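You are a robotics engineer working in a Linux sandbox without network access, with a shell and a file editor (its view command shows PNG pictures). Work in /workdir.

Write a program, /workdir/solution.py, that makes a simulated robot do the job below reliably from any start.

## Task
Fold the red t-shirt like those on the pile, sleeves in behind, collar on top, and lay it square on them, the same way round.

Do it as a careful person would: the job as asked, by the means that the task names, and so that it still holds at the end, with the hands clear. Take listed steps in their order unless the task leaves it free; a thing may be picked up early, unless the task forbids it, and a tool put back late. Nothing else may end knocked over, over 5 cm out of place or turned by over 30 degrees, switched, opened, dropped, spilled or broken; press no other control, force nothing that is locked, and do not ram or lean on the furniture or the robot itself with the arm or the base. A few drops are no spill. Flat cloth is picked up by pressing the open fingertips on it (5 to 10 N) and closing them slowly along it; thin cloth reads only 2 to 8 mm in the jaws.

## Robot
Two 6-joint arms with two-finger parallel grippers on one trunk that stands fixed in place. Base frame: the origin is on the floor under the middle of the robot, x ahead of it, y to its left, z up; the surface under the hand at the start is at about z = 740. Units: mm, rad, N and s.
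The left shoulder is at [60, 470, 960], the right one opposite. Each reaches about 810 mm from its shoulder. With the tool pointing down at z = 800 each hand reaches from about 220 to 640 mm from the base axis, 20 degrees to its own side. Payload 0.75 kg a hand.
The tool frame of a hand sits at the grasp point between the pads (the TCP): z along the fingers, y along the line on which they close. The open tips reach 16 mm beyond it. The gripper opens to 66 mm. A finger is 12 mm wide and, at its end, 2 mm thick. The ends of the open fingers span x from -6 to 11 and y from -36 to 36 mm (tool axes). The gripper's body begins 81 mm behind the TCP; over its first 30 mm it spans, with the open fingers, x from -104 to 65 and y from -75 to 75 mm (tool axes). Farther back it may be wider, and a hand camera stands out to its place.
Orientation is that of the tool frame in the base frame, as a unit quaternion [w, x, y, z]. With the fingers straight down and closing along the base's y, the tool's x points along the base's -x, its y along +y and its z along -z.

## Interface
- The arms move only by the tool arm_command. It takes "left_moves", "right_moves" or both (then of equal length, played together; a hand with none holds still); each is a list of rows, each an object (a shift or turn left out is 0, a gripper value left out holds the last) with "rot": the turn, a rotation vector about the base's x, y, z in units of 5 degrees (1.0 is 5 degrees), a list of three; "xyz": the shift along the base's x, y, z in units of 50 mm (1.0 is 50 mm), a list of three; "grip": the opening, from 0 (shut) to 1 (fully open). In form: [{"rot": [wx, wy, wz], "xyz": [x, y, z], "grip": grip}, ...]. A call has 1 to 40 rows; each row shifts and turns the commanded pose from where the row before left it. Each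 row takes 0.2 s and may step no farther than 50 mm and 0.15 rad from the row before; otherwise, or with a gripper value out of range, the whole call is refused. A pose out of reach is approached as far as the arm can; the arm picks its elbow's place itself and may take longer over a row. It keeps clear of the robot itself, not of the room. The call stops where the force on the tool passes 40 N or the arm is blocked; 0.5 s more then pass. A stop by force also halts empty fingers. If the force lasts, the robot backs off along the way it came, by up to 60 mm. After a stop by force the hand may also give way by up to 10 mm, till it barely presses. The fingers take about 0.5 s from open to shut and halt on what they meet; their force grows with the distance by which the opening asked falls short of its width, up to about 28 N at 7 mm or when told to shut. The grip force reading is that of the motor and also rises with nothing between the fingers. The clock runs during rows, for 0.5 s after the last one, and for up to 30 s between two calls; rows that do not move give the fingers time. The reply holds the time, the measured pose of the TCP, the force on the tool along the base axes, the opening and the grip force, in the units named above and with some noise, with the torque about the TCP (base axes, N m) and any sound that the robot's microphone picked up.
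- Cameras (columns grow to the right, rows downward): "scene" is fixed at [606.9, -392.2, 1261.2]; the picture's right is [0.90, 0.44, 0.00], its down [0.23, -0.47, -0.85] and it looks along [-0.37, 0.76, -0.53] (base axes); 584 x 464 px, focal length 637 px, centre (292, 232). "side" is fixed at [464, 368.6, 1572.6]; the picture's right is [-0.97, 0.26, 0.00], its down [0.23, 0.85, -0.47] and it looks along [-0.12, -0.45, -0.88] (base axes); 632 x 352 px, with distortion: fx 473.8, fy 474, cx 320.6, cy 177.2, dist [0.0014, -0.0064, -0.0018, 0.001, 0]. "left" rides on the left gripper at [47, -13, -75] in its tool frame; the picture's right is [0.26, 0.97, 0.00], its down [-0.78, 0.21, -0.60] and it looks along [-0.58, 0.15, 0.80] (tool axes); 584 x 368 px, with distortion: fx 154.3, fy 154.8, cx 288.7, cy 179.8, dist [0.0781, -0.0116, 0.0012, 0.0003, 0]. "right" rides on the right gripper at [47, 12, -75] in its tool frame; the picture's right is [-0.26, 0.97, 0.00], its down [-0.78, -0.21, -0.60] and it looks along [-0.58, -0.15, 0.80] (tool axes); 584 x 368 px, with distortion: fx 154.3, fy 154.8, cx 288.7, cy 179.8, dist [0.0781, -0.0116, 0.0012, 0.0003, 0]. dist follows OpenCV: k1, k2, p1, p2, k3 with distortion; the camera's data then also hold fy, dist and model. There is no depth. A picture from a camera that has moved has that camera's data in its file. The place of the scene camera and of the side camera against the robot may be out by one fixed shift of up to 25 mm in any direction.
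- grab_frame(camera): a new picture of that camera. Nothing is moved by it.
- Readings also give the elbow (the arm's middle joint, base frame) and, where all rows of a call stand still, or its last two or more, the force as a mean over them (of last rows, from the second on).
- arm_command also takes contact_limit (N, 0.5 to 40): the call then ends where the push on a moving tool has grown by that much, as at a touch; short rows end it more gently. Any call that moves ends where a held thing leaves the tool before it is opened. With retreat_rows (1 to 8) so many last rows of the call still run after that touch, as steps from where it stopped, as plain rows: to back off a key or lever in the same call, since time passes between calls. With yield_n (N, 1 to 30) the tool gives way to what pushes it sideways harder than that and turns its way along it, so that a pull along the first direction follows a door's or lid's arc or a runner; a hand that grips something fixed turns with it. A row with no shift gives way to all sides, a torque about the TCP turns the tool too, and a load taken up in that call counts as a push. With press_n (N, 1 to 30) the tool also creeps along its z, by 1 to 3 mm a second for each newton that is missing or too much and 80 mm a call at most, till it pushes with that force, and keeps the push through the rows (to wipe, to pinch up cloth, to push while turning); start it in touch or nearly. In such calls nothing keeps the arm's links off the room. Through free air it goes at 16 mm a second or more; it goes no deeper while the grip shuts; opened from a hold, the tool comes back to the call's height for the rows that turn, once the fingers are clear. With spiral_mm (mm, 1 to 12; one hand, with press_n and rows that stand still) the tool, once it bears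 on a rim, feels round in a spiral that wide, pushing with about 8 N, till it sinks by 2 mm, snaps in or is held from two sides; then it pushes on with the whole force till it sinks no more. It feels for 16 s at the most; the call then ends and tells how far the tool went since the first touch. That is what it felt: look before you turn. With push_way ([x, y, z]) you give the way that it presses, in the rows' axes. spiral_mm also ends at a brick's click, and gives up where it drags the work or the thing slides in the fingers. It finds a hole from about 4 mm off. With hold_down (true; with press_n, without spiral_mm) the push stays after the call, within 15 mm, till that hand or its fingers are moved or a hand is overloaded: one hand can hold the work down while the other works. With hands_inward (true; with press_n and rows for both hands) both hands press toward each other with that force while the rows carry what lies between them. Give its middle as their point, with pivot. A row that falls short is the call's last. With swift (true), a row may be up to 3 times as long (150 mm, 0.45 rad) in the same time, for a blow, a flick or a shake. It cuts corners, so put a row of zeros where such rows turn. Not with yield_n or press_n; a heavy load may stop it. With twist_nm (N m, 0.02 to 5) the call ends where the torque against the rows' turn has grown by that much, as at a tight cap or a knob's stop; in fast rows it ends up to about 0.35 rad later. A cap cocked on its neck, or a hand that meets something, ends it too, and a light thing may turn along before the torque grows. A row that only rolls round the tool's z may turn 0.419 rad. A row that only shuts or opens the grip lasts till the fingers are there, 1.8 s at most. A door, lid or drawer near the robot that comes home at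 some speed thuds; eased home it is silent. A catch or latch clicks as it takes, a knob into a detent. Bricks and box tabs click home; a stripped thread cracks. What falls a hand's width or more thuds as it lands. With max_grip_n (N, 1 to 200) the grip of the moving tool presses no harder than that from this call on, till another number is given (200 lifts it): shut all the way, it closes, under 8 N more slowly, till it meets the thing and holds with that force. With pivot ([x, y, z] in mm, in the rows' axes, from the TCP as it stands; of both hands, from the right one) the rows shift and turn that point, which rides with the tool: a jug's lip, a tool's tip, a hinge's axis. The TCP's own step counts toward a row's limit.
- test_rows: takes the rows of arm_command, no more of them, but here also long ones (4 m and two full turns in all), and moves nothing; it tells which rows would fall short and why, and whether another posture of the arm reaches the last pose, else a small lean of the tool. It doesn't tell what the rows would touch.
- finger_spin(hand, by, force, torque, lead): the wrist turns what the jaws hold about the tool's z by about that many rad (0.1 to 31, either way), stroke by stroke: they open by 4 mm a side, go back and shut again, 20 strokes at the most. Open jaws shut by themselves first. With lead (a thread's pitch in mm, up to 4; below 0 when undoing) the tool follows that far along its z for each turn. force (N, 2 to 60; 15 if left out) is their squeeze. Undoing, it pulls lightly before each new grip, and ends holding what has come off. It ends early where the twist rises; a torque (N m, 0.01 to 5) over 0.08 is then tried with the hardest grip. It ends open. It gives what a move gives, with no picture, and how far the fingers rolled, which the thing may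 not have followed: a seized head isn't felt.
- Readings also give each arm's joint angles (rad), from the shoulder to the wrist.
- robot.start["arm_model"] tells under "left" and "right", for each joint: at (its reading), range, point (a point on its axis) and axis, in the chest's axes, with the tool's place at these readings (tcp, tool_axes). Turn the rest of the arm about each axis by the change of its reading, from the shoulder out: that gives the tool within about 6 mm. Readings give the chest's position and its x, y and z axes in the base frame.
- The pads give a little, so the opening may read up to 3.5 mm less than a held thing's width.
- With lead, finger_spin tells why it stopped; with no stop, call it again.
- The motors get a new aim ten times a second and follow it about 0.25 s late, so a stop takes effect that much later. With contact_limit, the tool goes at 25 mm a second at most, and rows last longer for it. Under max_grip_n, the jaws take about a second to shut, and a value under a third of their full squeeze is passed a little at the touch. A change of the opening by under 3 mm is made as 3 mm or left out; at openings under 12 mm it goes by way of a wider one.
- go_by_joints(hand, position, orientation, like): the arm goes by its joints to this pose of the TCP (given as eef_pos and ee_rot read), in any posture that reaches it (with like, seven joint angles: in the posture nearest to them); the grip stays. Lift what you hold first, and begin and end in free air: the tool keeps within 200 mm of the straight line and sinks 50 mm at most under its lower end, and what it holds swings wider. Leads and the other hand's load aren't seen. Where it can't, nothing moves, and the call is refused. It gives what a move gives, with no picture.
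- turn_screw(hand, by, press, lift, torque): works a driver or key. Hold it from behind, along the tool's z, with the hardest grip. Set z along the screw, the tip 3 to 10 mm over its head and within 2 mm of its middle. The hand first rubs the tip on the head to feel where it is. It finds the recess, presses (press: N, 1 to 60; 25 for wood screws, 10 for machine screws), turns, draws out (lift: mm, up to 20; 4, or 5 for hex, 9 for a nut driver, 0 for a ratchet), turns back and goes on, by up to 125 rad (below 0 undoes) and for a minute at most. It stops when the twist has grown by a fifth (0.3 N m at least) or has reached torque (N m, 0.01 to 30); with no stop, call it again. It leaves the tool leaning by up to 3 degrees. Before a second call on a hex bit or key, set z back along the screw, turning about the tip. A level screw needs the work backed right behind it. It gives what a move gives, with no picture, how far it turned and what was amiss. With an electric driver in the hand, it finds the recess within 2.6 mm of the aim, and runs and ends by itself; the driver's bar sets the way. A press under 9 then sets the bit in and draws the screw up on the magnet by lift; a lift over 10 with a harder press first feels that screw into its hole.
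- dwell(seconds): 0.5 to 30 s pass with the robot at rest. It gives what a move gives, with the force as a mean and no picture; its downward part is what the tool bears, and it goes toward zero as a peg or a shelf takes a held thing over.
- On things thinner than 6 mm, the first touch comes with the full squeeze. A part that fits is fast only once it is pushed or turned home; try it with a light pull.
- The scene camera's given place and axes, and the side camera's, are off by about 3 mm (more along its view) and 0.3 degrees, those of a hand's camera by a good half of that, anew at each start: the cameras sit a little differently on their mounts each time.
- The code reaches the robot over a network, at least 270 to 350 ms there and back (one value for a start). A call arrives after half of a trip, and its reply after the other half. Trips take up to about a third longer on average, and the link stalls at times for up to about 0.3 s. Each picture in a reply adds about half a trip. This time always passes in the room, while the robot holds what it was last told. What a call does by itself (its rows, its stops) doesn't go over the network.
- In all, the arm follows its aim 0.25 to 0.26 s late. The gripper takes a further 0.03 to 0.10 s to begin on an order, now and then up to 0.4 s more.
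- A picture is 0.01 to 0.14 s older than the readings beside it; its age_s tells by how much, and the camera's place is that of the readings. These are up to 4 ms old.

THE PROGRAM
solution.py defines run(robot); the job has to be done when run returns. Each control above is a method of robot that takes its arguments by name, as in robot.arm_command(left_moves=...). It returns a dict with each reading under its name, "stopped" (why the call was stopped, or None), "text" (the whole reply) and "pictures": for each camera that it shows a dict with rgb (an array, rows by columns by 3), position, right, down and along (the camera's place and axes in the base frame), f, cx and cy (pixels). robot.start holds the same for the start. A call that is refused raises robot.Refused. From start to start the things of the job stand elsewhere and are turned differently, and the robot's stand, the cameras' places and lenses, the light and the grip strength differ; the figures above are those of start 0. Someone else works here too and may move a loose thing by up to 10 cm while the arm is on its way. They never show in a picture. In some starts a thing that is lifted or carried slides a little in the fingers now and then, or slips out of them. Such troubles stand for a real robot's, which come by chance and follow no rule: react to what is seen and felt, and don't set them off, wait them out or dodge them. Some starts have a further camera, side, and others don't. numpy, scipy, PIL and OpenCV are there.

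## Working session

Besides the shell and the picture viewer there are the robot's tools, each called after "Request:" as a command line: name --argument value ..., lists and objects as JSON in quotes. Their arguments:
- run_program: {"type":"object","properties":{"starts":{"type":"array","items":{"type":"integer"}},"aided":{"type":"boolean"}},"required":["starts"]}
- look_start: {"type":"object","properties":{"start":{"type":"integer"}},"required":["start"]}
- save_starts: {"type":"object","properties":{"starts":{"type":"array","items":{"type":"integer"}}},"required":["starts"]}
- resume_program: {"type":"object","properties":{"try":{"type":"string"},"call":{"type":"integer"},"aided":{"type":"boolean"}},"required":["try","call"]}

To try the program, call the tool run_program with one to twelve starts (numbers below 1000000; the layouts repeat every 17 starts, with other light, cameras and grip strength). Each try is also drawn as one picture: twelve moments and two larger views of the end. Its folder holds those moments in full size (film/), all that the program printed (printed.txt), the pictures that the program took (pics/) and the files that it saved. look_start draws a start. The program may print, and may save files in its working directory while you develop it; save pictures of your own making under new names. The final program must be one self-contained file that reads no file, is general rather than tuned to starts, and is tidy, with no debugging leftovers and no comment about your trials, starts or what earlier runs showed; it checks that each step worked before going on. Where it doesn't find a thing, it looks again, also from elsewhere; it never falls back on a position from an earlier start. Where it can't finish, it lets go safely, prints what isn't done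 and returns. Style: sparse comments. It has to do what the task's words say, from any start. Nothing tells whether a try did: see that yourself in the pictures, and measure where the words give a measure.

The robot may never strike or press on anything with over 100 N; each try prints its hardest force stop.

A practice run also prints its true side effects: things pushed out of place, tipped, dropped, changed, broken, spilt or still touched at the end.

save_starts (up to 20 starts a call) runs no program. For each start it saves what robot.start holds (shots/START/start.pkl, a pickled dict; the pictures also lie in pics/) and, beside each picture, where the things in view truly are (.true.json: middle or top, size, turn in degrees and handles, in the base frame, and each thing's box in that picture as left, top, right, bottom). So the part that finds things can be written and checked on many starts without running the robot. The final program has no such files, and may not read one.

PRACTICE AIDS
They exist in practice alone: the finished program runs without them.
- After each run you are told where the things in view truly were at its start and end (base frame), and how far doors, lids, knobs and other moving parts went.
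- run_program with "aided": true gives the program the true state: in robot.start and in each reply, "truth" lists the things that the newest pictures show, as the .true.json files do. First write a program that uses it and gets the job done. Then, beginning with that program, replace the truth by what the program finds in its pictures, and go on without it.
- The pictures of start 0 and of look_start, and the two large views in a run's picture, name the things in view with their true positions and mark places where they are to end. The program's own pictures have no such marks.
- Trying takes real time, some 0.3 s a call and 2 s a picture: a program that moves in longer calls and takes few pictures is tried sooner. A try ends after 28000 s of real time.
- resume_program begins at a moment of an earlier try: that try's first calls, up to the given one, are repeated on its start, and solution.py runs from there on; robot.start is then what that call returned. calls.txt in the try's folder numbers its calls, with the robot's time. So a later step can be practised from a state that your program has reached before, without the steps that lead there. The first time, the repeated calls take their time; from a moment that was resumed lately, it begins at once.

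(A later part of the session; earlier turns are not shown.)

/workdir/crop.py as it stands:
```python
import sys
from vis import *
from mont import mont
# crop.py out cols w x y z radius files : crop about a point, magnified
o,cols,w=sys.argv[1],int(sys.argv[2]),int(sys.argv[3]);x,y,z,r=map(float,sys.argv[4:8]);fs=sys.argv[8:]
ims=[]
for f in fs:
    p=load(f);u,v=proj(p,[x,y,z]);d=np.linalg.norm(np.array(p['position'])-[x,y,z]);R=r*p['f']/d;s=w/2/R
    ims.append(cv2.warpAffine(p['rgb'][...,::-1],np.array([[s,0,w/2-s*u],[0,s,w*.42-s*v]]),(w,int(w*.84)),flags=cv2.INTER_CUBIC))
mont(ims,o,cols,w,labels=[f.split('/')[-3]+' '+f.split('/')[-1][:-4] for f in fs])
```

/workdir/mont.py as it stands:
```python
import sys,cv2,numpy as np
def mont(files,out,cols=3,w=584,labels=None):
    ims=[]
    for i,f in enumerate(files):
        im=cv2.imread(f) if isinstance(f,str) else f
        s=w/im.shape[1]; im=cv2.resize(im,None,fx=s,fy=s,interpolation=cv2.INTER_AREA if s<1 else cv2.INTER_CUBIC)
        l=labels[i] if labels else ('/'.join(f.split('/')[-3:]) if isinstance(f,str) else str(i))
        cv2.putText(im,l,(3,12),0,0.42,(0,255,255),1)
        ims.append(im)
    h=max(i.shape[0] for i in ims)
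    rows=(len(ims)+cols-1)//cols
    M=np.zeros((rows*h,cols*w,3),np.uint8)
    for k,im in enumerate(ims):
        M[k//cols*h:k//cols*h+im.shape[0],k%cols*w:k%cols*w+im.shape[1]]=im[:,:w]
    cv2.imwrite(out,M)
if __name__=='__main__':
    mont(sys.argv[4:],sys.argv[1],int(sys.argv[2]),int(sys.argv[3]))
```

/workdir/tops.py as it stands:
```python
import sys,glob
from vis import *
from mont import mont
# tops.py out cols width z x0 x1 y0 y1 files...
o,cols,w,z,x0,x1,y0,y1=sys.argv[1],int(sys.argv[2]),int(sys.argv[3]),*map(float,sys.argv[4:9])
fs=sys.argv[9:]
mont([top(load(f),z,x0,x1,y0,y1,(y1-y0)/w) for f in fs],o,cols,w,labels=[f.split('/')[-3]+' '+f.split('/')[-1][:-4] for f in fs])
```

Request:
run_program --starts '[7,11,16,6,10,15,12,13,5,1,0,14]' --aided true

```text
start 7: the program ran to its end; ended at 129 s after 76 calls; force stops 0; side effects: none; picture: runs/007_start7/film.png
truly, at the start (base frame, mm): red t-shirt middle [514.0, 132.0, 742.0], its own corners (two of the hem, then the upper outer ends) [[226.0, 266.0, 742.0], [290.0, -93.0, 743.0], [687.0, -117.0, 743.0], [591.0, 424.0, 743.0]], the middle of its top edge [735.0, 170.0, 742.0], 100% lying open; folded red t-shirt middle [450.0, 574.0, 771.0], turned -92.0 degrees; folded red t-shirt middle [459.0, 576.0, 750.0], turned -94.0 degrees
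truly, at the end (base frame, mm): red t-shirt middle [436.0, 601.0, 790.0], its own corners (two of the hem, then the upper outer ends) [[535.0, 702.0, 754.0], [547.0, 548.0, 786.0], [494.0, 596.0, 794.0], [486.0, 587.0, 786.0]], the middle of its top edge [550.0, 591.0, 783.0], 29% lying open

start 11: the program ran to its end; ended at 137 s after 76 calls; force stops 0; side effects: none; picture: runs/007_start11/film.png
truly, at the start (base frame, mm): red t-shirt middle [514.0, 132.0, 742.0], its own corners (two of the hem, then the upper outer ends) [[226.0, 266.0, 742.0], [290.0, -93.0, 743.0], [687.0, -117.0, 743.0], [591.0, 424.0, 743.0]], the middle of its top edge [735.0, 170.0, 742.0], 100% lying open; folded red t-shirt middle [417.0, 552.0, 771.0], turned -80.0 degrees; folded red t-shirt middle [428.0, 565.0, 750.0], turned -83.0 degrees
truly, at the end (base frame, mm): red t-shirt middle [420.0, 530.0, 787.0], its own corners (two of the hem, then the upper outer ends) [[475.0, 614.0, 783.0], [531.0, 467.0, 767.0], [488.0, 476.0, 781.0], [489.0, 617.0, 796.0]], the middle of its top edge [539.0, 537.0, 783.0], 30% lying open

start 16: the program ran to its end; ended at 143 s after 76 calls; force stops 0; side effects: none; picture: runs/007_start16/film.png
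truly, at the start (base frame, mm): red t-shirt middle [514.0, 132.0, 742.0], its own corners (two of the hem, then the upper outer ends) [[226.0, 266.0, 742.0], [290.0, -93.0, 743.0], [687.0, -117.0, 743.0], [591.0, 424.0, 743.0]], the middle of its top edge [735.0, 170.0, 742.0], 100% lying open; folded red t-shirt middle [500.0, 564.0, 771.0], turned -94.0 degrees; folded red t-shirt middle [509.0, 563.0, 750.0], turned -96.0 degrees
truly, at the end (base frame, mm): red t-shirt middle [489.0, 507.0, 781.0], its own corners (two of the hem, then the upper outer ends) [[559.0, 389.0, 742.0], [521.0, 331.0, 751.0], [544.0, 415.0, 757.0], [556.0, 639.0, 787.0]], the middle of its top edge [604.0, 552.0, 786.0], 35% lying open

start 6: the program ran to its end; ended at 125 s after 70 calls; force stops 0; side effects: none; picture: runs/007_start6/film.png
truly, at the start (base frame, mm): red t-shirt middle [514.0, 132.0, 742.0], its own corners (two of the hem, then the upper outer ends) [[226.0, 266.0, 742.0], [290.0, -93.0, 743.0], [687.0, -117.0, 743.0], [591.0, 424.0, 743.0]], the middle of its top edge [735.0, 170.0, 742.0], 100% lying open; folded red t-shirt middle [401.0, 537.0, 771.0], turned -71.0 degrees; folded red t-shirt middle [410.0, 549.0, 750.0], turned -74.0 degrees
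truly, at the end (base frame, mm): red t-shirt middle [385.0, 527.0, 786.0], its own corners (two of the hem, then the upper outer ends) [[426.0, 650.0, 788.0], [494.0, 453.0, 756.0], [512.0, 464.0, 767.0], [446.0, 560.0, 787.0]], the middle of its top edge [503.0, 560.0, 783.0], 35% lying open

start 10: the program ran to its end; ended at 120 s after 70 calls; force stops 0; side effects: none; picture: runs/007_start10/film.png
truly, at the start (base frame, mm): red t-shirt middle [514.0, 132.0, 742.0], its own corners (two of the hem, then the upper outer ends) [[226.0, 266.0, 742.0], [290.0, -93.0, 743.0], [687.0, -117.0, 743.0], [591.0, 424.0, 743.0]], the middle of its top edge [735.0, 170.0, 742.0], 100% lying open; folded red t-shirt middle [410.0, 538.0, 771.0], turned -89.0 degrees; folded red t-shirt middle [419.0, 542.0, 750.0], turned -92.0 degrees
truly, at the end (base frame, mm): red t-shirt middle [402.0, 481.0, 782.0], its own corners (two of the hem, then the upper outer ends) [[509.0, 366.0, 757.0], [417.0, 302.0, 757.0], [459.0, 376.0, 754.0], [453.0, 544.0, 782.0]], the middle of its top edge [512.0, 537.0, 785.0], 35% lying open

start 15: the program ran to its end; ended at 119 s after 70 calls; force stops 0; side effects: none; picture: runs/007_start15/film.png
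truly, at the start (base frame, mm): red t-shirt middle [514.0, 132.0, 742.0], its own corners (two of the hem, then the upper outer ends) [[226.0, 266.0, 742.0], [290.0, -93.0, 743.0], [687.0, -117.0, 743.0], [591.0, 424.0, 743.0]], the middle of its top edge [735.0, 170.0, 742.0], 100% lying open; folded red t-shirt middle [448.0, 546.0, 771.0], turned -80.0 degrees; folded red t-shirt middle [459.0, 558.0, 750.0], turned -83.0 degrees
truly, at the end (base frame, mm): red t-shirt middle [324.0, 75.0, 757.0], its own corners (two of the hem, then the upper outer ends) [[340.0, 142.0, 742.0], [208.0, 37.0, 742.0], [423.0, 98.0, 745.0], [443.0, 32.0, 741.0]], the middle of its top edge [475.0, 85.0, 742.0], 26% lying open

start 12: the program ran to its end; ended at 142 s after 85 calls; force stops 0; side effects: none; picture: runs/007_start12/film.png
truly, at the start (base frame, mm): red t-shirt middle [514.0, 132.0, 742.0], its own corners (two of the hem, then the upper outer ends) [[226.0, 266.0, 742.0], [290.0, -93.0, 743.0], [687.0, -117.0, 743.0], [591.0, 424.0, 743.0]], the middle of its top edge [735.0, 170.0, 742.0], 100% lying open; folded red t-shirt middle [533.0, 557.0, 771.0], turned -81.0 degrees; folded red t-shirt middle [545.0, 569.0, 750.0], turned -84.0 degrees
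truly, at the end (base frame, mm): red t-shirt middle [549.0, 496.0, 780.0], its own corners (two of the hem, then the upper outer ends) [[642.0, 468.0, 745.0], [632.0, 310.0, 754.0], [603.0, 414.0, 753.0], [592.0, 581.0, 783.0]], the middle of its top edge [646.0, 586.0, 785.0], 31% lying open

start 13: the program ran to its end; ended at 146 s after 85 calls; force stops 0; side effects: none; picture: runs/007_start13/film.png
truly, at the start (base frame, mm): red t-shirt middle [514.0, 132.0, 742.0], its own corners (two of the hem, then the upper outer ends) [[226.0, 266.0, 742.0], [290.0, -93.0, 743.0], [687.0, -117.0, 743.0], [591.0, 424.0, 743.0]], the middle of its top edge [735.0, 170.0, 742.0], 100% lying open
truly, at the end (base frame, mm): red t-shirt middle [525.0, 549.0, 783.0], its own corners (two of the hem, then the upper outer ends) [[615.0, 629.0, 784.0], [616.0, 459.0, 744.0], [585.0, 335.0, 747.0], [574.0, 548.0, 787.0]], the middle of its top edge [624.0, 579.0, 755.0], 37% lying open

start 5: the program ran to its end; ended at 149 s after 85 calls; force stops 0; side effects: none; picture: runs/007_start5/film.png
truly, at the start (base frame, mm): red t-shirt middle [514.0, 132.0, 742.0], its own corners (two of the hem, then the upper outer ends) [[226.0, 266.0, 742.0], [290.0, -93.0, 743.0], [687.0, -117.0, 743.0], [591.0, 424.0, 743.0]], the middle of its top edge [735.0, 170.0, 742.0], 100% lying open; folded red t-shirt middle [503.0, 555.0, 771.0], turned -70.0 degrees; folded red t-shirt middle [511.0, 567.0, 750.0], turned -72.0 degrees
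truly, at the end (base frame, mm): red t-shirt middle [524.0, 503.0, 782.0], its own corners (two of the hem, then the upper outer ends) [[639.0, 464.0, 752.0], [618.0, 351.0, 753.0], [586.0, 434.0, 750.0], [545.0, 609.0, 782.0]], the middle of its top edge [595.0, 563.0, 783.0], 31% lying open

start 1: the program ran to its end; ended at 143 s after 85 calls; force stops 0; side effects: none; picture: runs/007_start1/film.png
truly, at the start (base frame, mm): red t-shirt middle [514.0, 132.0, 742.0], its own corners (two of the hem, then the upper outer ends) [[226.0, 266.0, 742.0], [290.0, -93.0, 743.0], [687.0, -117.0, 743.0], [591.0, 424.0, 743.0]], the middle of its top edge [735.0, 170.0, 742.0], 100% lying open; folded red t-shirt middle [402.0, 564.0, 771.0], turned -78.0 degrees; folded red t-shirt middle [413.0, 577.0, 750.0], turned -81.0 degrees
truly, at the end (base frame, mm): red t-shirt middle [415.0, 503.0, 780.0], its own corners (two of the hem, then the upper outer ends) [[541.0, 486.0, 742.0], [477.0, 339.0, 752.0], [505.0, 410.0, 746.0], [434.0, 592.0, 782.0]], the middle of its top edge [509.0, 605.0, 783.0], 37% lying open

start 0: the program ran to its end; ended at 137 s after 85 calls; force stops 0; side effects: none; picture: runs/007_start0/film.png
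truly, at the start (base frame, mm): red t-shirt middle [514.0, 132.0, 742.0], its own corners (two of the hem, then the upper outer ends) [[226.0, 266.0, 742.0], [290.0, -93.0, 743.0], [687.0, -117.0, 743.0], [591.0, 424.0, 743.0]], the middle of its top edge [735.0, 170.0, 742.0], 100% lying open; folded red t-shirt middle [463.0, 547.0, 771.0], turned -72.0 degrees; folded red t-shirt middle [473.0, 560.0, 750.0], turned -74.0 degrees
truly, at the end (base frame, mm): red t-shirt middle [477.0, 529.0, 790.0], its own corners (two of the hem, then the upper outer ends) [[498.0, 655.0, 796.0], [588.0, 443.0, 742.0], [600.0, 519.0, 762.0], [519.0, 615.0, 786.0]], the middle of its top edge [578.0, 594.0, 780.0], 32% lying open

start 14: the program ran to its end; ended at 155 s after 85 calls; force stops 0; side effects: none; picture: runs/007_start14/film.png
truly, at the start (base frame, mm): red t-shirt middle [514.0, 132.0, 742.0], its own corners (two of the hem, then the upper outer ends) [[226.0, 266.0, 742.0], [290.0, -93.0, 743.0], [687.0, -116.0, 743.0], [591.0, 424.0, 743.0]], the middle of its top edge [734.0, 171.0, 742.0], 100% lying open; folded red t-shirt middle [491.0, 593.0, 771.0], turned -88.0 degrees; folded red t-shirt middle [500.0, 598.0, 750.0], turned -91.0 degrees
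truly, at the end (base frame, mm): red t-shirt middle [496.0, 543.0, 788.0], its own corners (two of the hem, then the upper outer ends) [[594.0, 491.0, 749.0], [536.0, 370.0, 758.0], [545.0, 423.0, 745.0], [557.0, 633.0, 786.0]], the middle of its top edge [605.0, 621.0, 786.0], 31% lying open
```

```bash
cd /workdir; S=7,11,16,6,10,15,12,13,5,1,0,14; python3 crop.py v/a.png 6 330 400 40 760 220 $(./pk 7 $S side 7);  python3 crop.py v/b.png 6 330 470 40 860 260 $(./pk 7 $S scene 5) $(./pk 7 $S scene 6); for s in ${S//,/ }; do echo $s $(grep -A2 -E '^(close|lift)' runs/007_start$s/log.txt | grep -v '^--' | tail -12 | head -6| cut -c1-140| awk '{printf "%s %s %s | ", $1,$(NF-1),$NF} END{print ""}'); done
```

```text
7 close t=70.6 real=733 | l 6.6 24.2 | r 4.7 33.0 | lift t=74.4 real=807 | l 5.9 22.0 | r 4.3 33.3 |
11 close t=77.5 real=796 | l 3.4 31.3 | r 7.9 4.0 | lift t=81.4 real=883 | l 3.4 31.2 | r 4.0 27.2 |
16 close t=80.8 real=911 | l 3.1 23.2 | r 8.5 4.2 | lift t=84.9 real=982 | l 2.9 22.9 | r 5.0 27.3 |
6 close t=76.6 real=751 | l 6.6 25.3 | r 3.1 33.0 | lift t=80.5 real=837 | l 6.3 23.9 | r 3.1 33.1 |
10 close t=71.6 real=716 | l 8.1 6.1 | r 4.0 29.6 | lift t=75.4 real=783 | l 7.2 3.8 | r 3.8 30.0 |
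15 close t=69.3 real=701 | l 0.0 23.6 | r 6.5 23.1 | lift t=72.6 real=752 | l 0.0 23.2 | r 5.8 22.0 |
12 close t=81.1 real=723 | l 5.7 20.2 | r 8.7 6.3 | lift t=85.3 real=810 | l 5.4 19.0 | r 8.1 3.9 |
13 close t=80.6 real=766 | l 6.7 21.5 | r 3.4 17.4 | lift t=84.7 real=845 | l 6.2 20.4 | r 2.9 28.4 |
5 close t=85.5 real=801 | l 5.4 22.1 | r 6.9 17.8 | lift t=89.8 real=915 | l 5.0 20.2 | r 5.2 32.6 |
1 close t=86.5 real=879 | l 4.6 26.9 | r 8.8 6.3 | lift t=90.7 real=974 | l 4.2 25.6 | r 5.2 32.0 |
0 close t=74.1 real=645 | l 6.6 21.4 | r 2.3 17.3 | lift t=78.0 real=700 | l 6.3 20.5 | r 2.3 17.0 |
14 close t=88.2 real=768 | l 7.2 17.7 | r 3.6 28.9 | lift t=92.2 real=852 | l 6.5 16.1 | r 3.2 29.4 |
```

View /workdir/v/a.png

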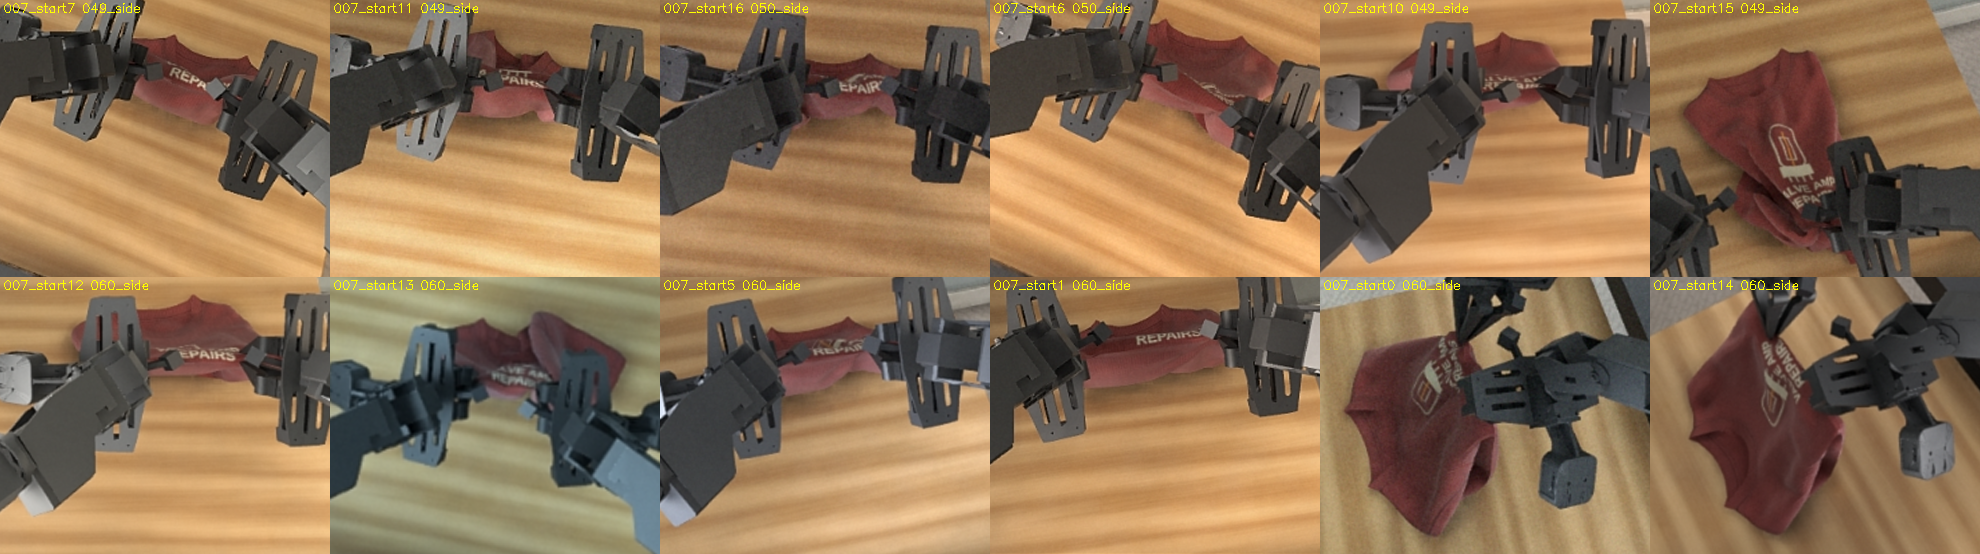

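View /workdir/v/b.png

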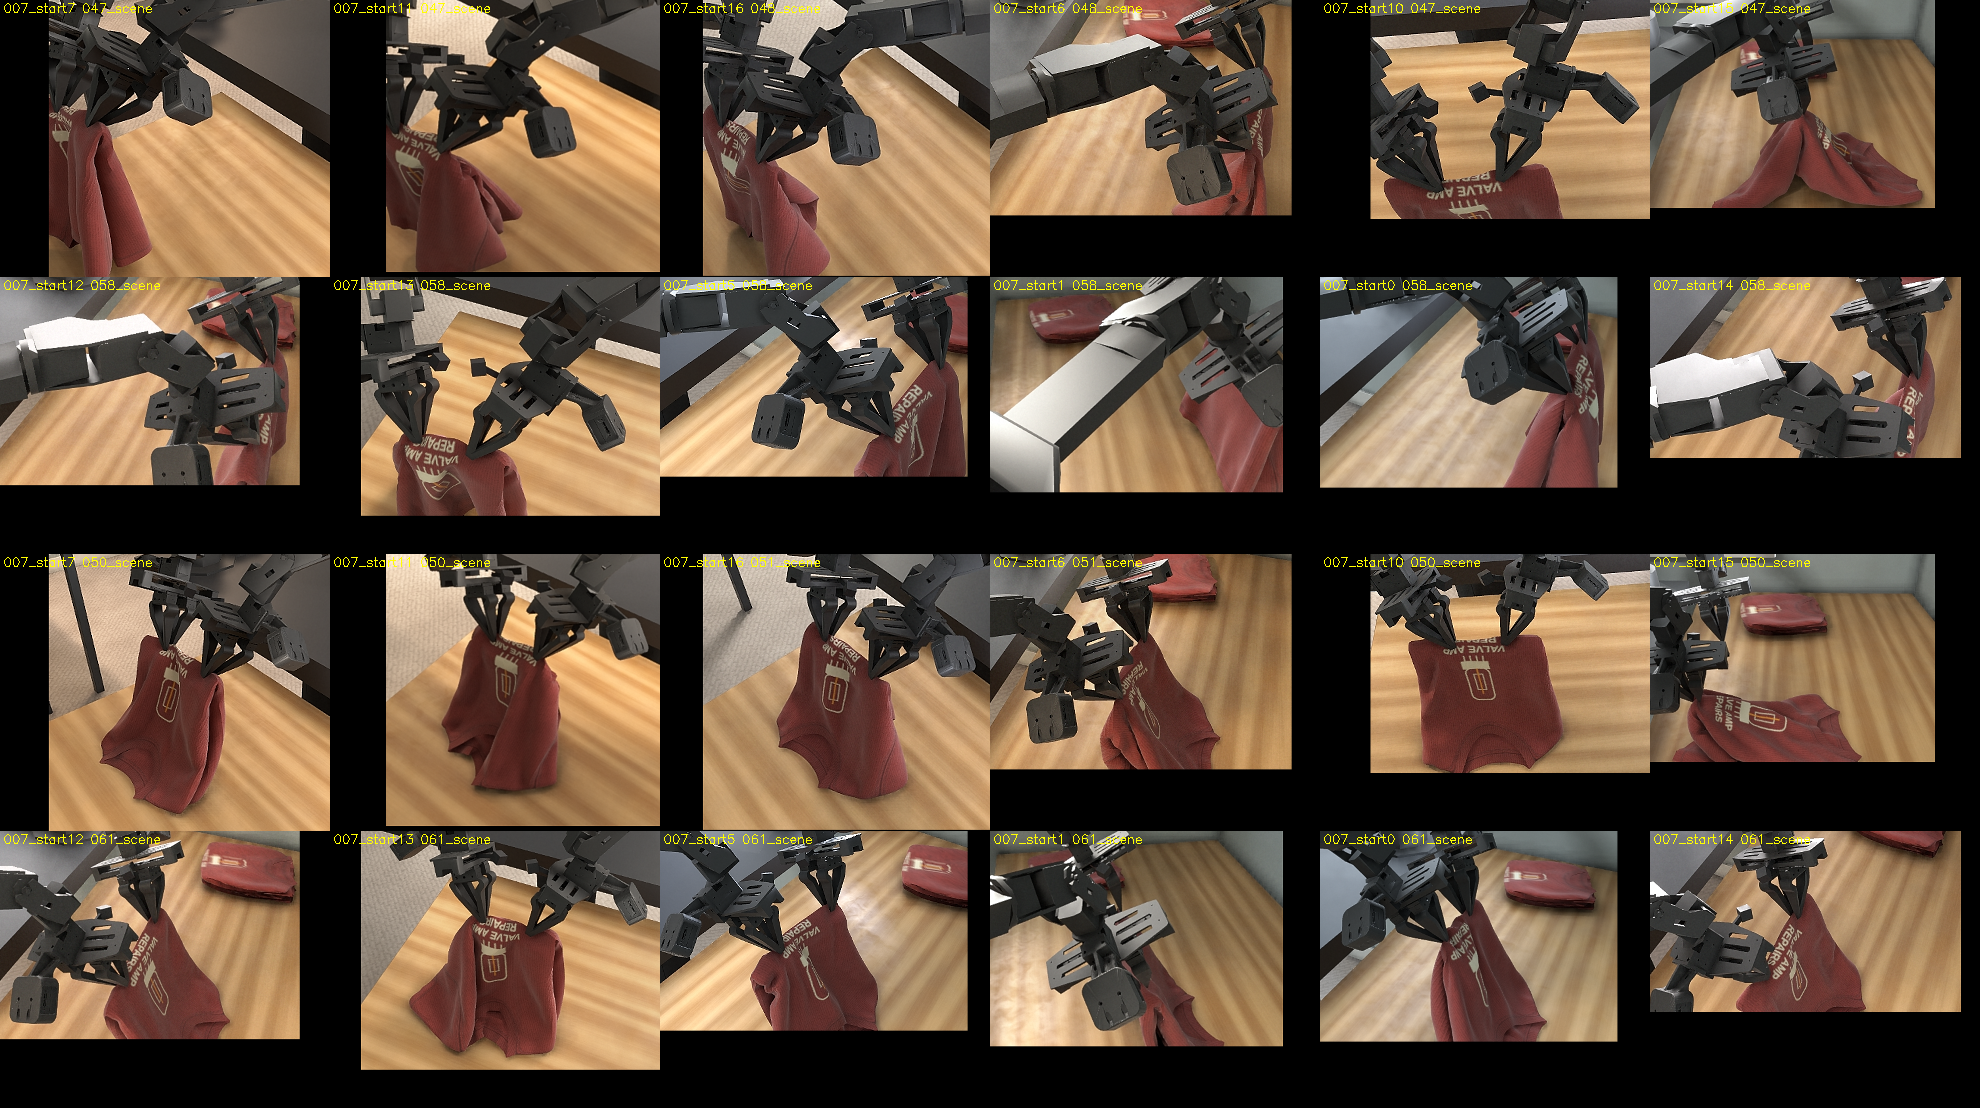

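```bash
cd /workdir && S=7,11,16,6,10,15,12,13,5,1,0,14; python3 tops.py v/a.png 6 320 762 230 590 -140 220 $(./pk 7 $S side 8); python3 crop.py v/b.png 6 320 440 50 750 280 $(./pk 7 $S side 4); for s in ${S//,/ }; do echo $s $(grep -B1 '^move' runs/007_start$s/log.txt | grep truth | awk 'NR>=4' | head -3 | tail -1| cut -c10-400); done
```

```text
7 {'centre': [431.0, 301.0, 753.0], 'corners': [[326.0, 400.0, 770.0], [330.0, 197.0, 762.0], [543.0, 191.0, 757.0], [540.0, 413.0, 761.0]], 'top_z': 776.0, 'own_corners': [[539.0, 392.0, 755.0], [537.0, 259.0, 754.0], [487.0, 297.0, 755.0], [479.0, 283.0, 745.0]], 'lies_open': 0.29, 'neck': [554.0, 283.0, 742.0]}
11 {'centre': [451.0, 281.0, 754.0], 'corners': [[341.0, 336.0, 750.0], [360.0, 165.0, 755.0], [569.0, 176.0, 751.0], [517.0, 417.0, 741.0]], 'top_z': 787.0, 'own_corners': [[538.0, 354.0, 745.0], [557.0, 278.0, 747.0], [513.0, 280.0, 746.0], [539.0, 329.0, 751.0]], 'lies_open': 0.28, 'neck': [573.0, 287.0, 742.0]}
16 {'centre': [472.0, 290.0, 753.0], 'corners': [[360.0, 188.0, 761.0], [575.0, 169.0, 755.0], [581.0, 391.0, 750.0], [374.0, 387.0, 773.0]], 'top_z': 782.0, 'own_corners': [[560.0, 307.0, 742.0], [582.0, 235.0, 747.0], [530.0, 303.0, 748.0], [552.0, 367.0, 753.0]], 'lies_open': 0.32, 'neck': [596.0, 268.0, 742.0]}
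6 {'centre': [406.0, 33.0, 754.0], 'corners': [[279.0, 122.0, 764.0], [313.0, -57.0, 759.0], [513.0, -95.0, 758.0], [500.0, 161.0, 754.0]], 'top_z': 787.0, 'own_corners': [[477.0, 122.0, 747.0], [476.0, 12.0, 741.0], [500.0, 17.0, 751.0], [474.0, 32.0, 754.0]], 'lies_open': 0.31, 'neck': [533.0, 23.0, 745.0]}
10 {'centre': [390.0, 34.0, 753.0], 'corners': [[283.0, 130.0, 768.0], [276.0, -68.0, 763.0], [498.0, -84.0, 747.0], [486.0, 161.0, 746.0]], 'top_z': 778.0, 'own_corners': [[499.0, 66.0, 749.0], [495.0, -15.0, 751.0], [457.0, 50.0, 753.0], [431.0, 27.0, 746.0]], 'lies_open': 0.31, 'neck': [512.0, 34.0, 742.0]}
15 {'centre': [324.0, 75.0, 757.0], 'corners': [[201.0, 113.0, 773.0], [207.0, 19.0, 748.0], [474.0, -12.0, 743.0], [440.0, 195.0, 741.0]], 'top_z': 797.0, 'own_corners': [[340.0, 142.0, 742.0], [208.0, 37.0, 742.0], [423.0, 98.0, 745.0], [443.0, 32.0, 741.0]], 'lies_open': 0.26, 'neck': [475.0, 85.0, 742.0]}
12 {'centre': [397.0, 38.0, 754.0], 'corners': [[281.0, 126.0, 769.0], [302.0, -80.0, 761.0], [515.0, -74.0, 761.0], [493.0, 163.0, 748.0]], 'top_z': 781.0, 'own_corners': [[499.0, 119.0, 753.0], [508.0, -1.0, 742.0], [461.0, 29.0, 755.0], [451.0, 40.0, 746.0]], 'lies_open': 0.3, 'neck': [523.0, 38.0, 742.0]}
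13 {'centre': [400.0, 32.0, 754.0], 'corners': [[264.0, 115.0, 765.0], [305.0, -39.0, 768.0], [521.0, -122.0, 746.0], [483.0, 160.0, 762.0]], 'top_z': 786.0, 'own_corners': [[480.0, 105.0, 755.0], [474.0, 15.0, 742.0], [525.0, -112.0, 747.0], [449.0, 21.0, 759.0]], 'lies_open': 0.33, 'neck': [514.0, 43.0, 742.0]}
5 {'centre': [387.0, 30.0, 753.0], 'corners': [[277.0, -75.0, 757.0], [495.0, -88.0, 752.0], [492.0, 149.0, 750.0], [278.0, 125.0, 760.0]], 'top_z': 778.0, 'own_corners': [[488.0, 99.0, 750.0], [487.0, 2.0, 756.0], [437.0, 42.0, 749.0], [458.0, 33.0, 746.0]], 'lies_open': 0.3, 'neck': [511.0, 10.0, 742.0]}
1 {'centre': [394.0, 28.0, 752.0], 'corners': [[288.0, 143.0, 750.0], [276.0, -73.0, 765.0], [509.0, -95.0, 752.0], [500.0, 166.0, 749.0]], 'top_z': 778.0, 'own_corners': [[500.0, 166.0, 749.0], [484.0, -34.0, 748.0], [469.0, 28.0, 748.0], [447.0, 45.0, 745.0]], 'lies_open': 0.33, 'neck': [523.0, 33.0, 742.0]}
0 {'centre': [402.0, 35.0, 756.0], 'corners': [[270.0, 116.0, 763.0], [283.0, -19.0, 760.0], [505.0, -113.0, 747.0], [484.0, 170.0, 749.0]], 'top_z': 792.0, 'own_corners': [[473.0, 102.0, 746.0], [478.0, -58.0, 742.0], [516.0, 23.0, 748.0], [471.0, 58.0, 752.0]], 'lies_open': 0.31, 'neck': [533.0, 26.0, 742.0]}
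14 {'centre': [391.0, 30.0, 754.0], 'corners': [[283.0, -75.0, 756.0], [493.0, -109.0, 752.0], [507.0, 142.0, 746.0], [276.0, 128.0, 764.0]], 'top_z': 775.0, 'own_corners': [[487.0, 78.0, 754.0], [498.0, -6.0, 754.0], [457.0, 16.0, 755.0], [437.0, 35.0, 745.0]], 'lies_open': 0.32, 'neck': [522.0, 20.0, 742.0]}
```

View /workdir/v/a.png

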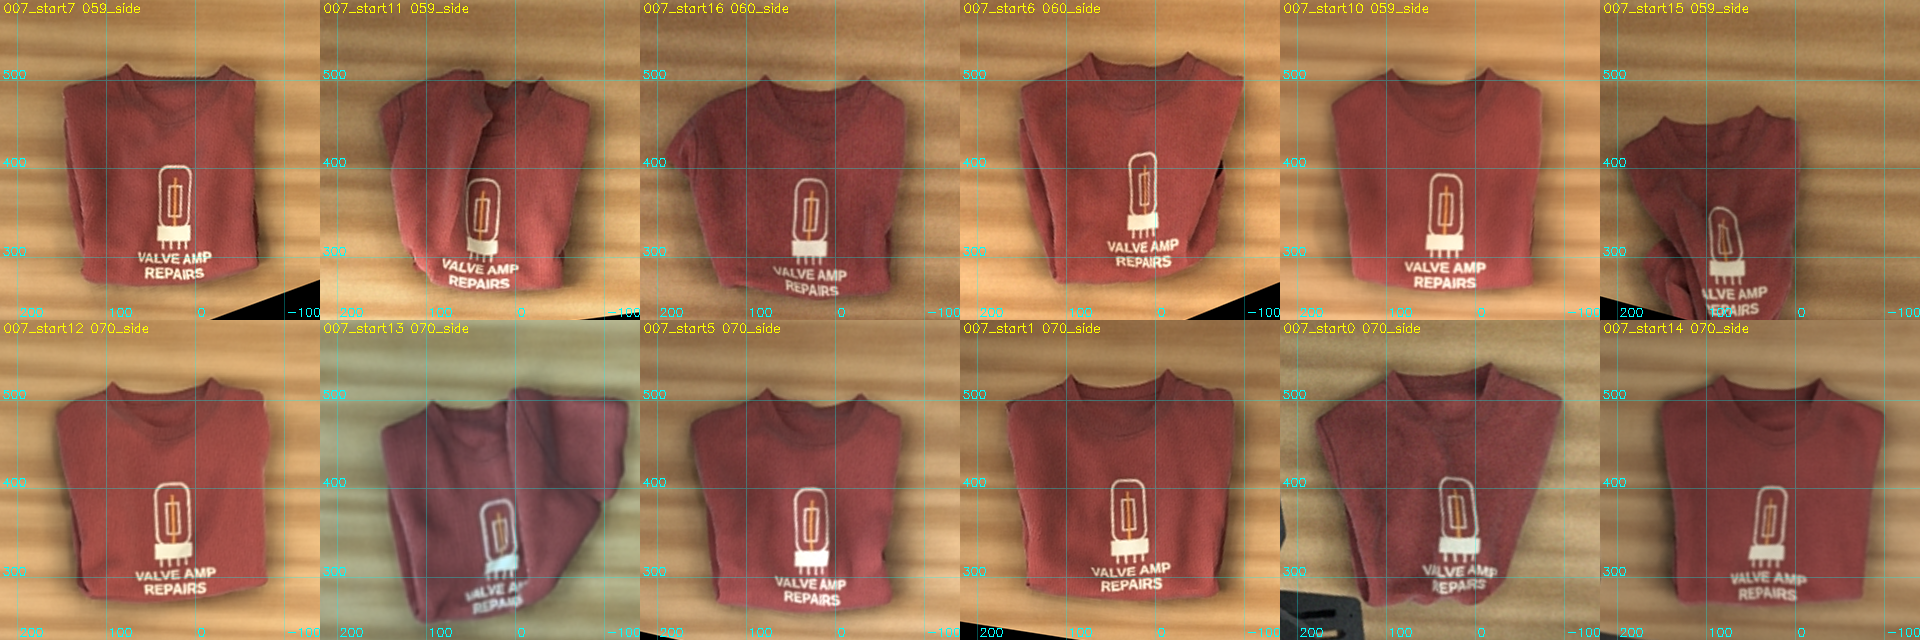

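View /workdir/v/b.png

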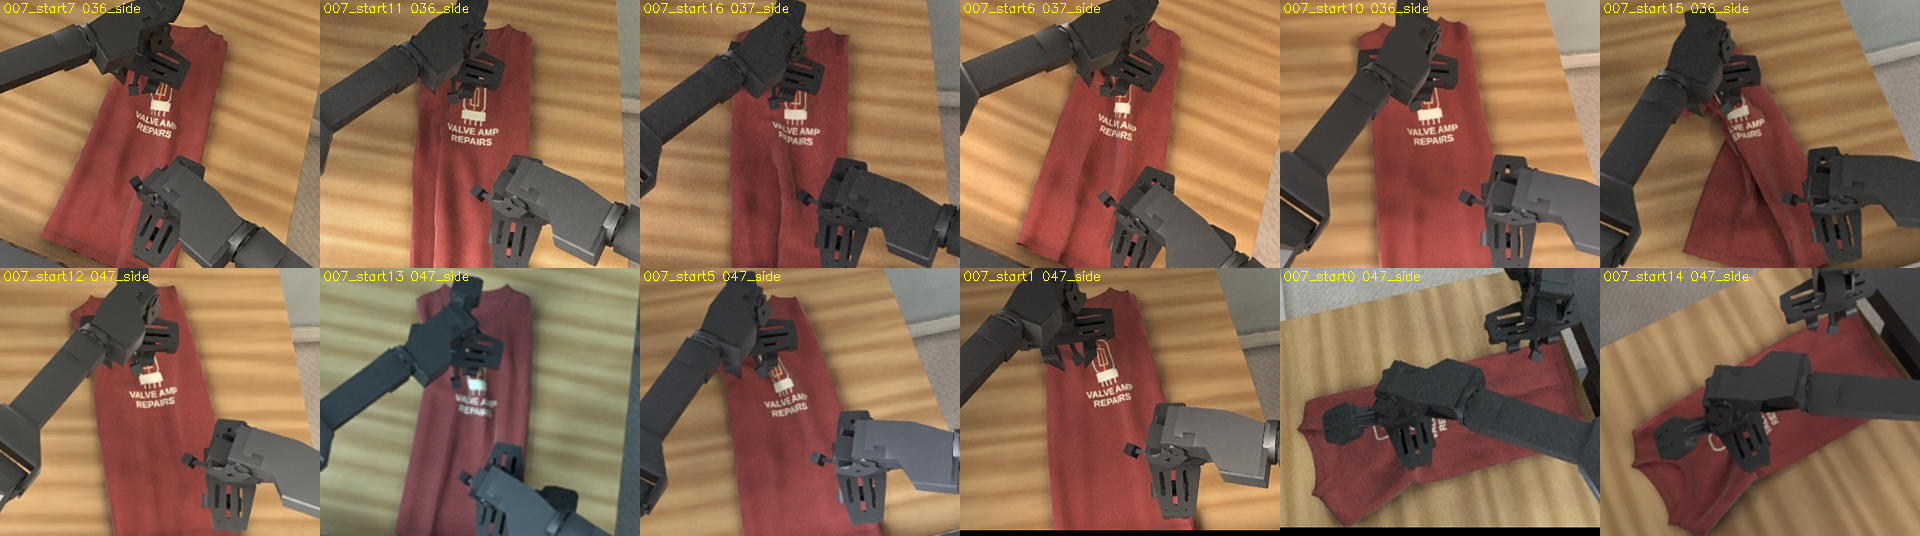

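```bash
cd /workdir && S=7,11,16,6,10,12,13,5,1,0,14; python3 mont.py v/a.png 4 480 $(./pk 7 $S left -2);  python3 crop.py v/b.png 6 320 450 480 790 290 $(./pk 7 7,6,10,12,5 side -5,-4,-3,-2,-1) ; python3 crop.py v/b.png 5 360 450 470 790 290 $(./pk 7 7,6,10,12 side -5,-4,-3,-2,-1);  for s in ${S//,/ }; do echo $s $(grep -A1 -E '^(close|lift|press)' runs/007_start$s/log.txt | grep -v '^--' | tail -6 | grep ' l '| awk '{printf "%s | ", $0} END{print ""}' | sed 's/rot[^F]*//g'); done
```

```text
7 l [448.9 392.9 763.5] err [ 0.9 -0.5 13.5] F [-1.3, 1.4, 10.9] w 55.8 0.1 | l [447.4 392.1 763.8] err [-0.6 -1.3 14.8] F [2.7, -1.6, 8.7] w 8.6 31.9 | l [436.3 439.5 855.2] err [-9. 0.4 -2.8] F [-0.3, -1.2, -4.2] w 8.2 30.7 |
11 l [446.5 368.7 766.2] err [ 0.9 1.6 16.2] F [0.9, 0.5, 6.5] w 55.6 0.1 | l [446.4 368. 764.4] err [ 0.8 0.9 15.4] F [0.6, 0.3, 9.0] w 4.9 30.9 | l [437.9 420. 856.6] err [-2.5 0.9 -1.4] F [3.2, -0.2, -3.1] w 4.9 31.2 |
16 l [490.3 377.6 765.6] err [ 0.4 1.7 15.6] F [-1.0, 0.1, 6.2] w 56.1 0.3 | l [491. 378.2 764.4] err [ 1.1 2.3 15.4] F [1.3, 0.4, 8.5] w 7.6 21.8 | l [482.5 431.3 850.8] err [-8.1 2. -7.2] F [-0.8, -0.1, -4.3] w 7.4 21.4 |
6 l [417.6 130. 761.3] err [-0.9 1.7 11.3] F [0.0, 0.6, 5.5] w 56.3 0.0 | l [416.2 128.1 761. ] err [-2.3 -0.2 12. ] F [-2.9, 1.7, 8.2] w 8.4 20.4 | l [442.3 408. 856.3] err [-2.7 -1.4 -1.7] F [6.5, -1.4, -2.3] w 8.0 19.1 |
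10 l [396.4 130.8 764.7] err [ 2. -2.8 14.7] F [-0.1, -0.2, 8.3] w 55.4 0.1 | l [396.2 129.1 763.1] err [ 1.8 -4.5 14.1] F [-0.7, -1.9, 10.2] w 3.9 29.8 | l [412. 399.5 856.8] err [-0.4 -3.5 -1.2] F [4.8, -1.8, -2.6] w 3.9 29.5 |
12 l [553.1 376.1 763. ] err [ 0.1 -2. 13. ] F [-3.4, 0.1, 12.2] w 55.8 0.0 | l [551.2 372.5 763.5] err [-1.8 -5.6 14.5] F [-0.6, -0.8, 8.2] w 4.2 29.2 | l [543.7 420.2 831. ] err [-10.4 -3.5 -7. ] F [-1.6, 0.1, -2.4] w 3.9 28.6 |
13 l [554. 351.8 762.9] err [-0.4 -0.4 12.9] F [-3.2, 0.8, 7.9] w 55.5 0.1 | l [555.2 353.2 763.5] err [ 0.8 1. 14.5] F [-0.5, 0.2, 8.0] w 6.6 13.5 | l [566.1 414. 824.7] err [ -8.8 -0.6 -13.3] F [0.9, -0.9, -3.1] w 5.1 28.3 |
5 l [556.4 392.9 761. ] err [ 0.5 -0.5 11. ] F [-4.0, 0.3, 11.5] w 55.4 0.1 | l [555.3 390.7 762.6] err [-0.6 -2.7 13.6] F [2.8, -1.9, 7.1] w 4.8 32.8 | l [543.7 427.8 866.6] err [ -5.5 -0.3 -11.4] F [-0.6, -0.3, -4.3] w 4.6 33.5 |
1 l [440.5 394.6 760.2] err [ 4.8 0.4 10.2] F [-0.8, 0.4, 10.3] w 56.0 0.1 | l [439.5 392.2 761.3] err [ 3.8 -2. 12.3] F [5.2, -1.2, 7.5] w 3.6 33.2 | l [425.2 432.2 873.3] err [-4.9 0.2 -4.7] F [-0.4, -0.7, -4.7] w 3.6 33.1 |
0 l [510.8 379. 762.2] err [-0.6 -1.4 12.2] F [-4.3, 1.1, 10.9] w 55.4 0.1 | l [511.1 376.7 762.7] err [-0.3 -3.7 13.7] F [1.6, -2.4, 9.0] w 6.6 11.2 | l [497.3 416.9 849.3] err [-7.4 -1.7 -8.7] F [0.9, -0.9, -3.0] w 5.9 9.1 |
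14 l [498.4 399.6 765.5] err [ 5.3 0.6 15.5] F [-0.8, -0.2, 11.5] w 55.8 0.1 | l [497.8 397.5 764.8] err [ 4.7 -1.5 15.8] F [3.6, -1.6, 8.5] w 6.1 12.1 | l [491.3 457.7 852.7] err [-4.4 -0.4 -5.3] F [-1.5, -0.5, -3.2] w 6.1 11.0 |
```

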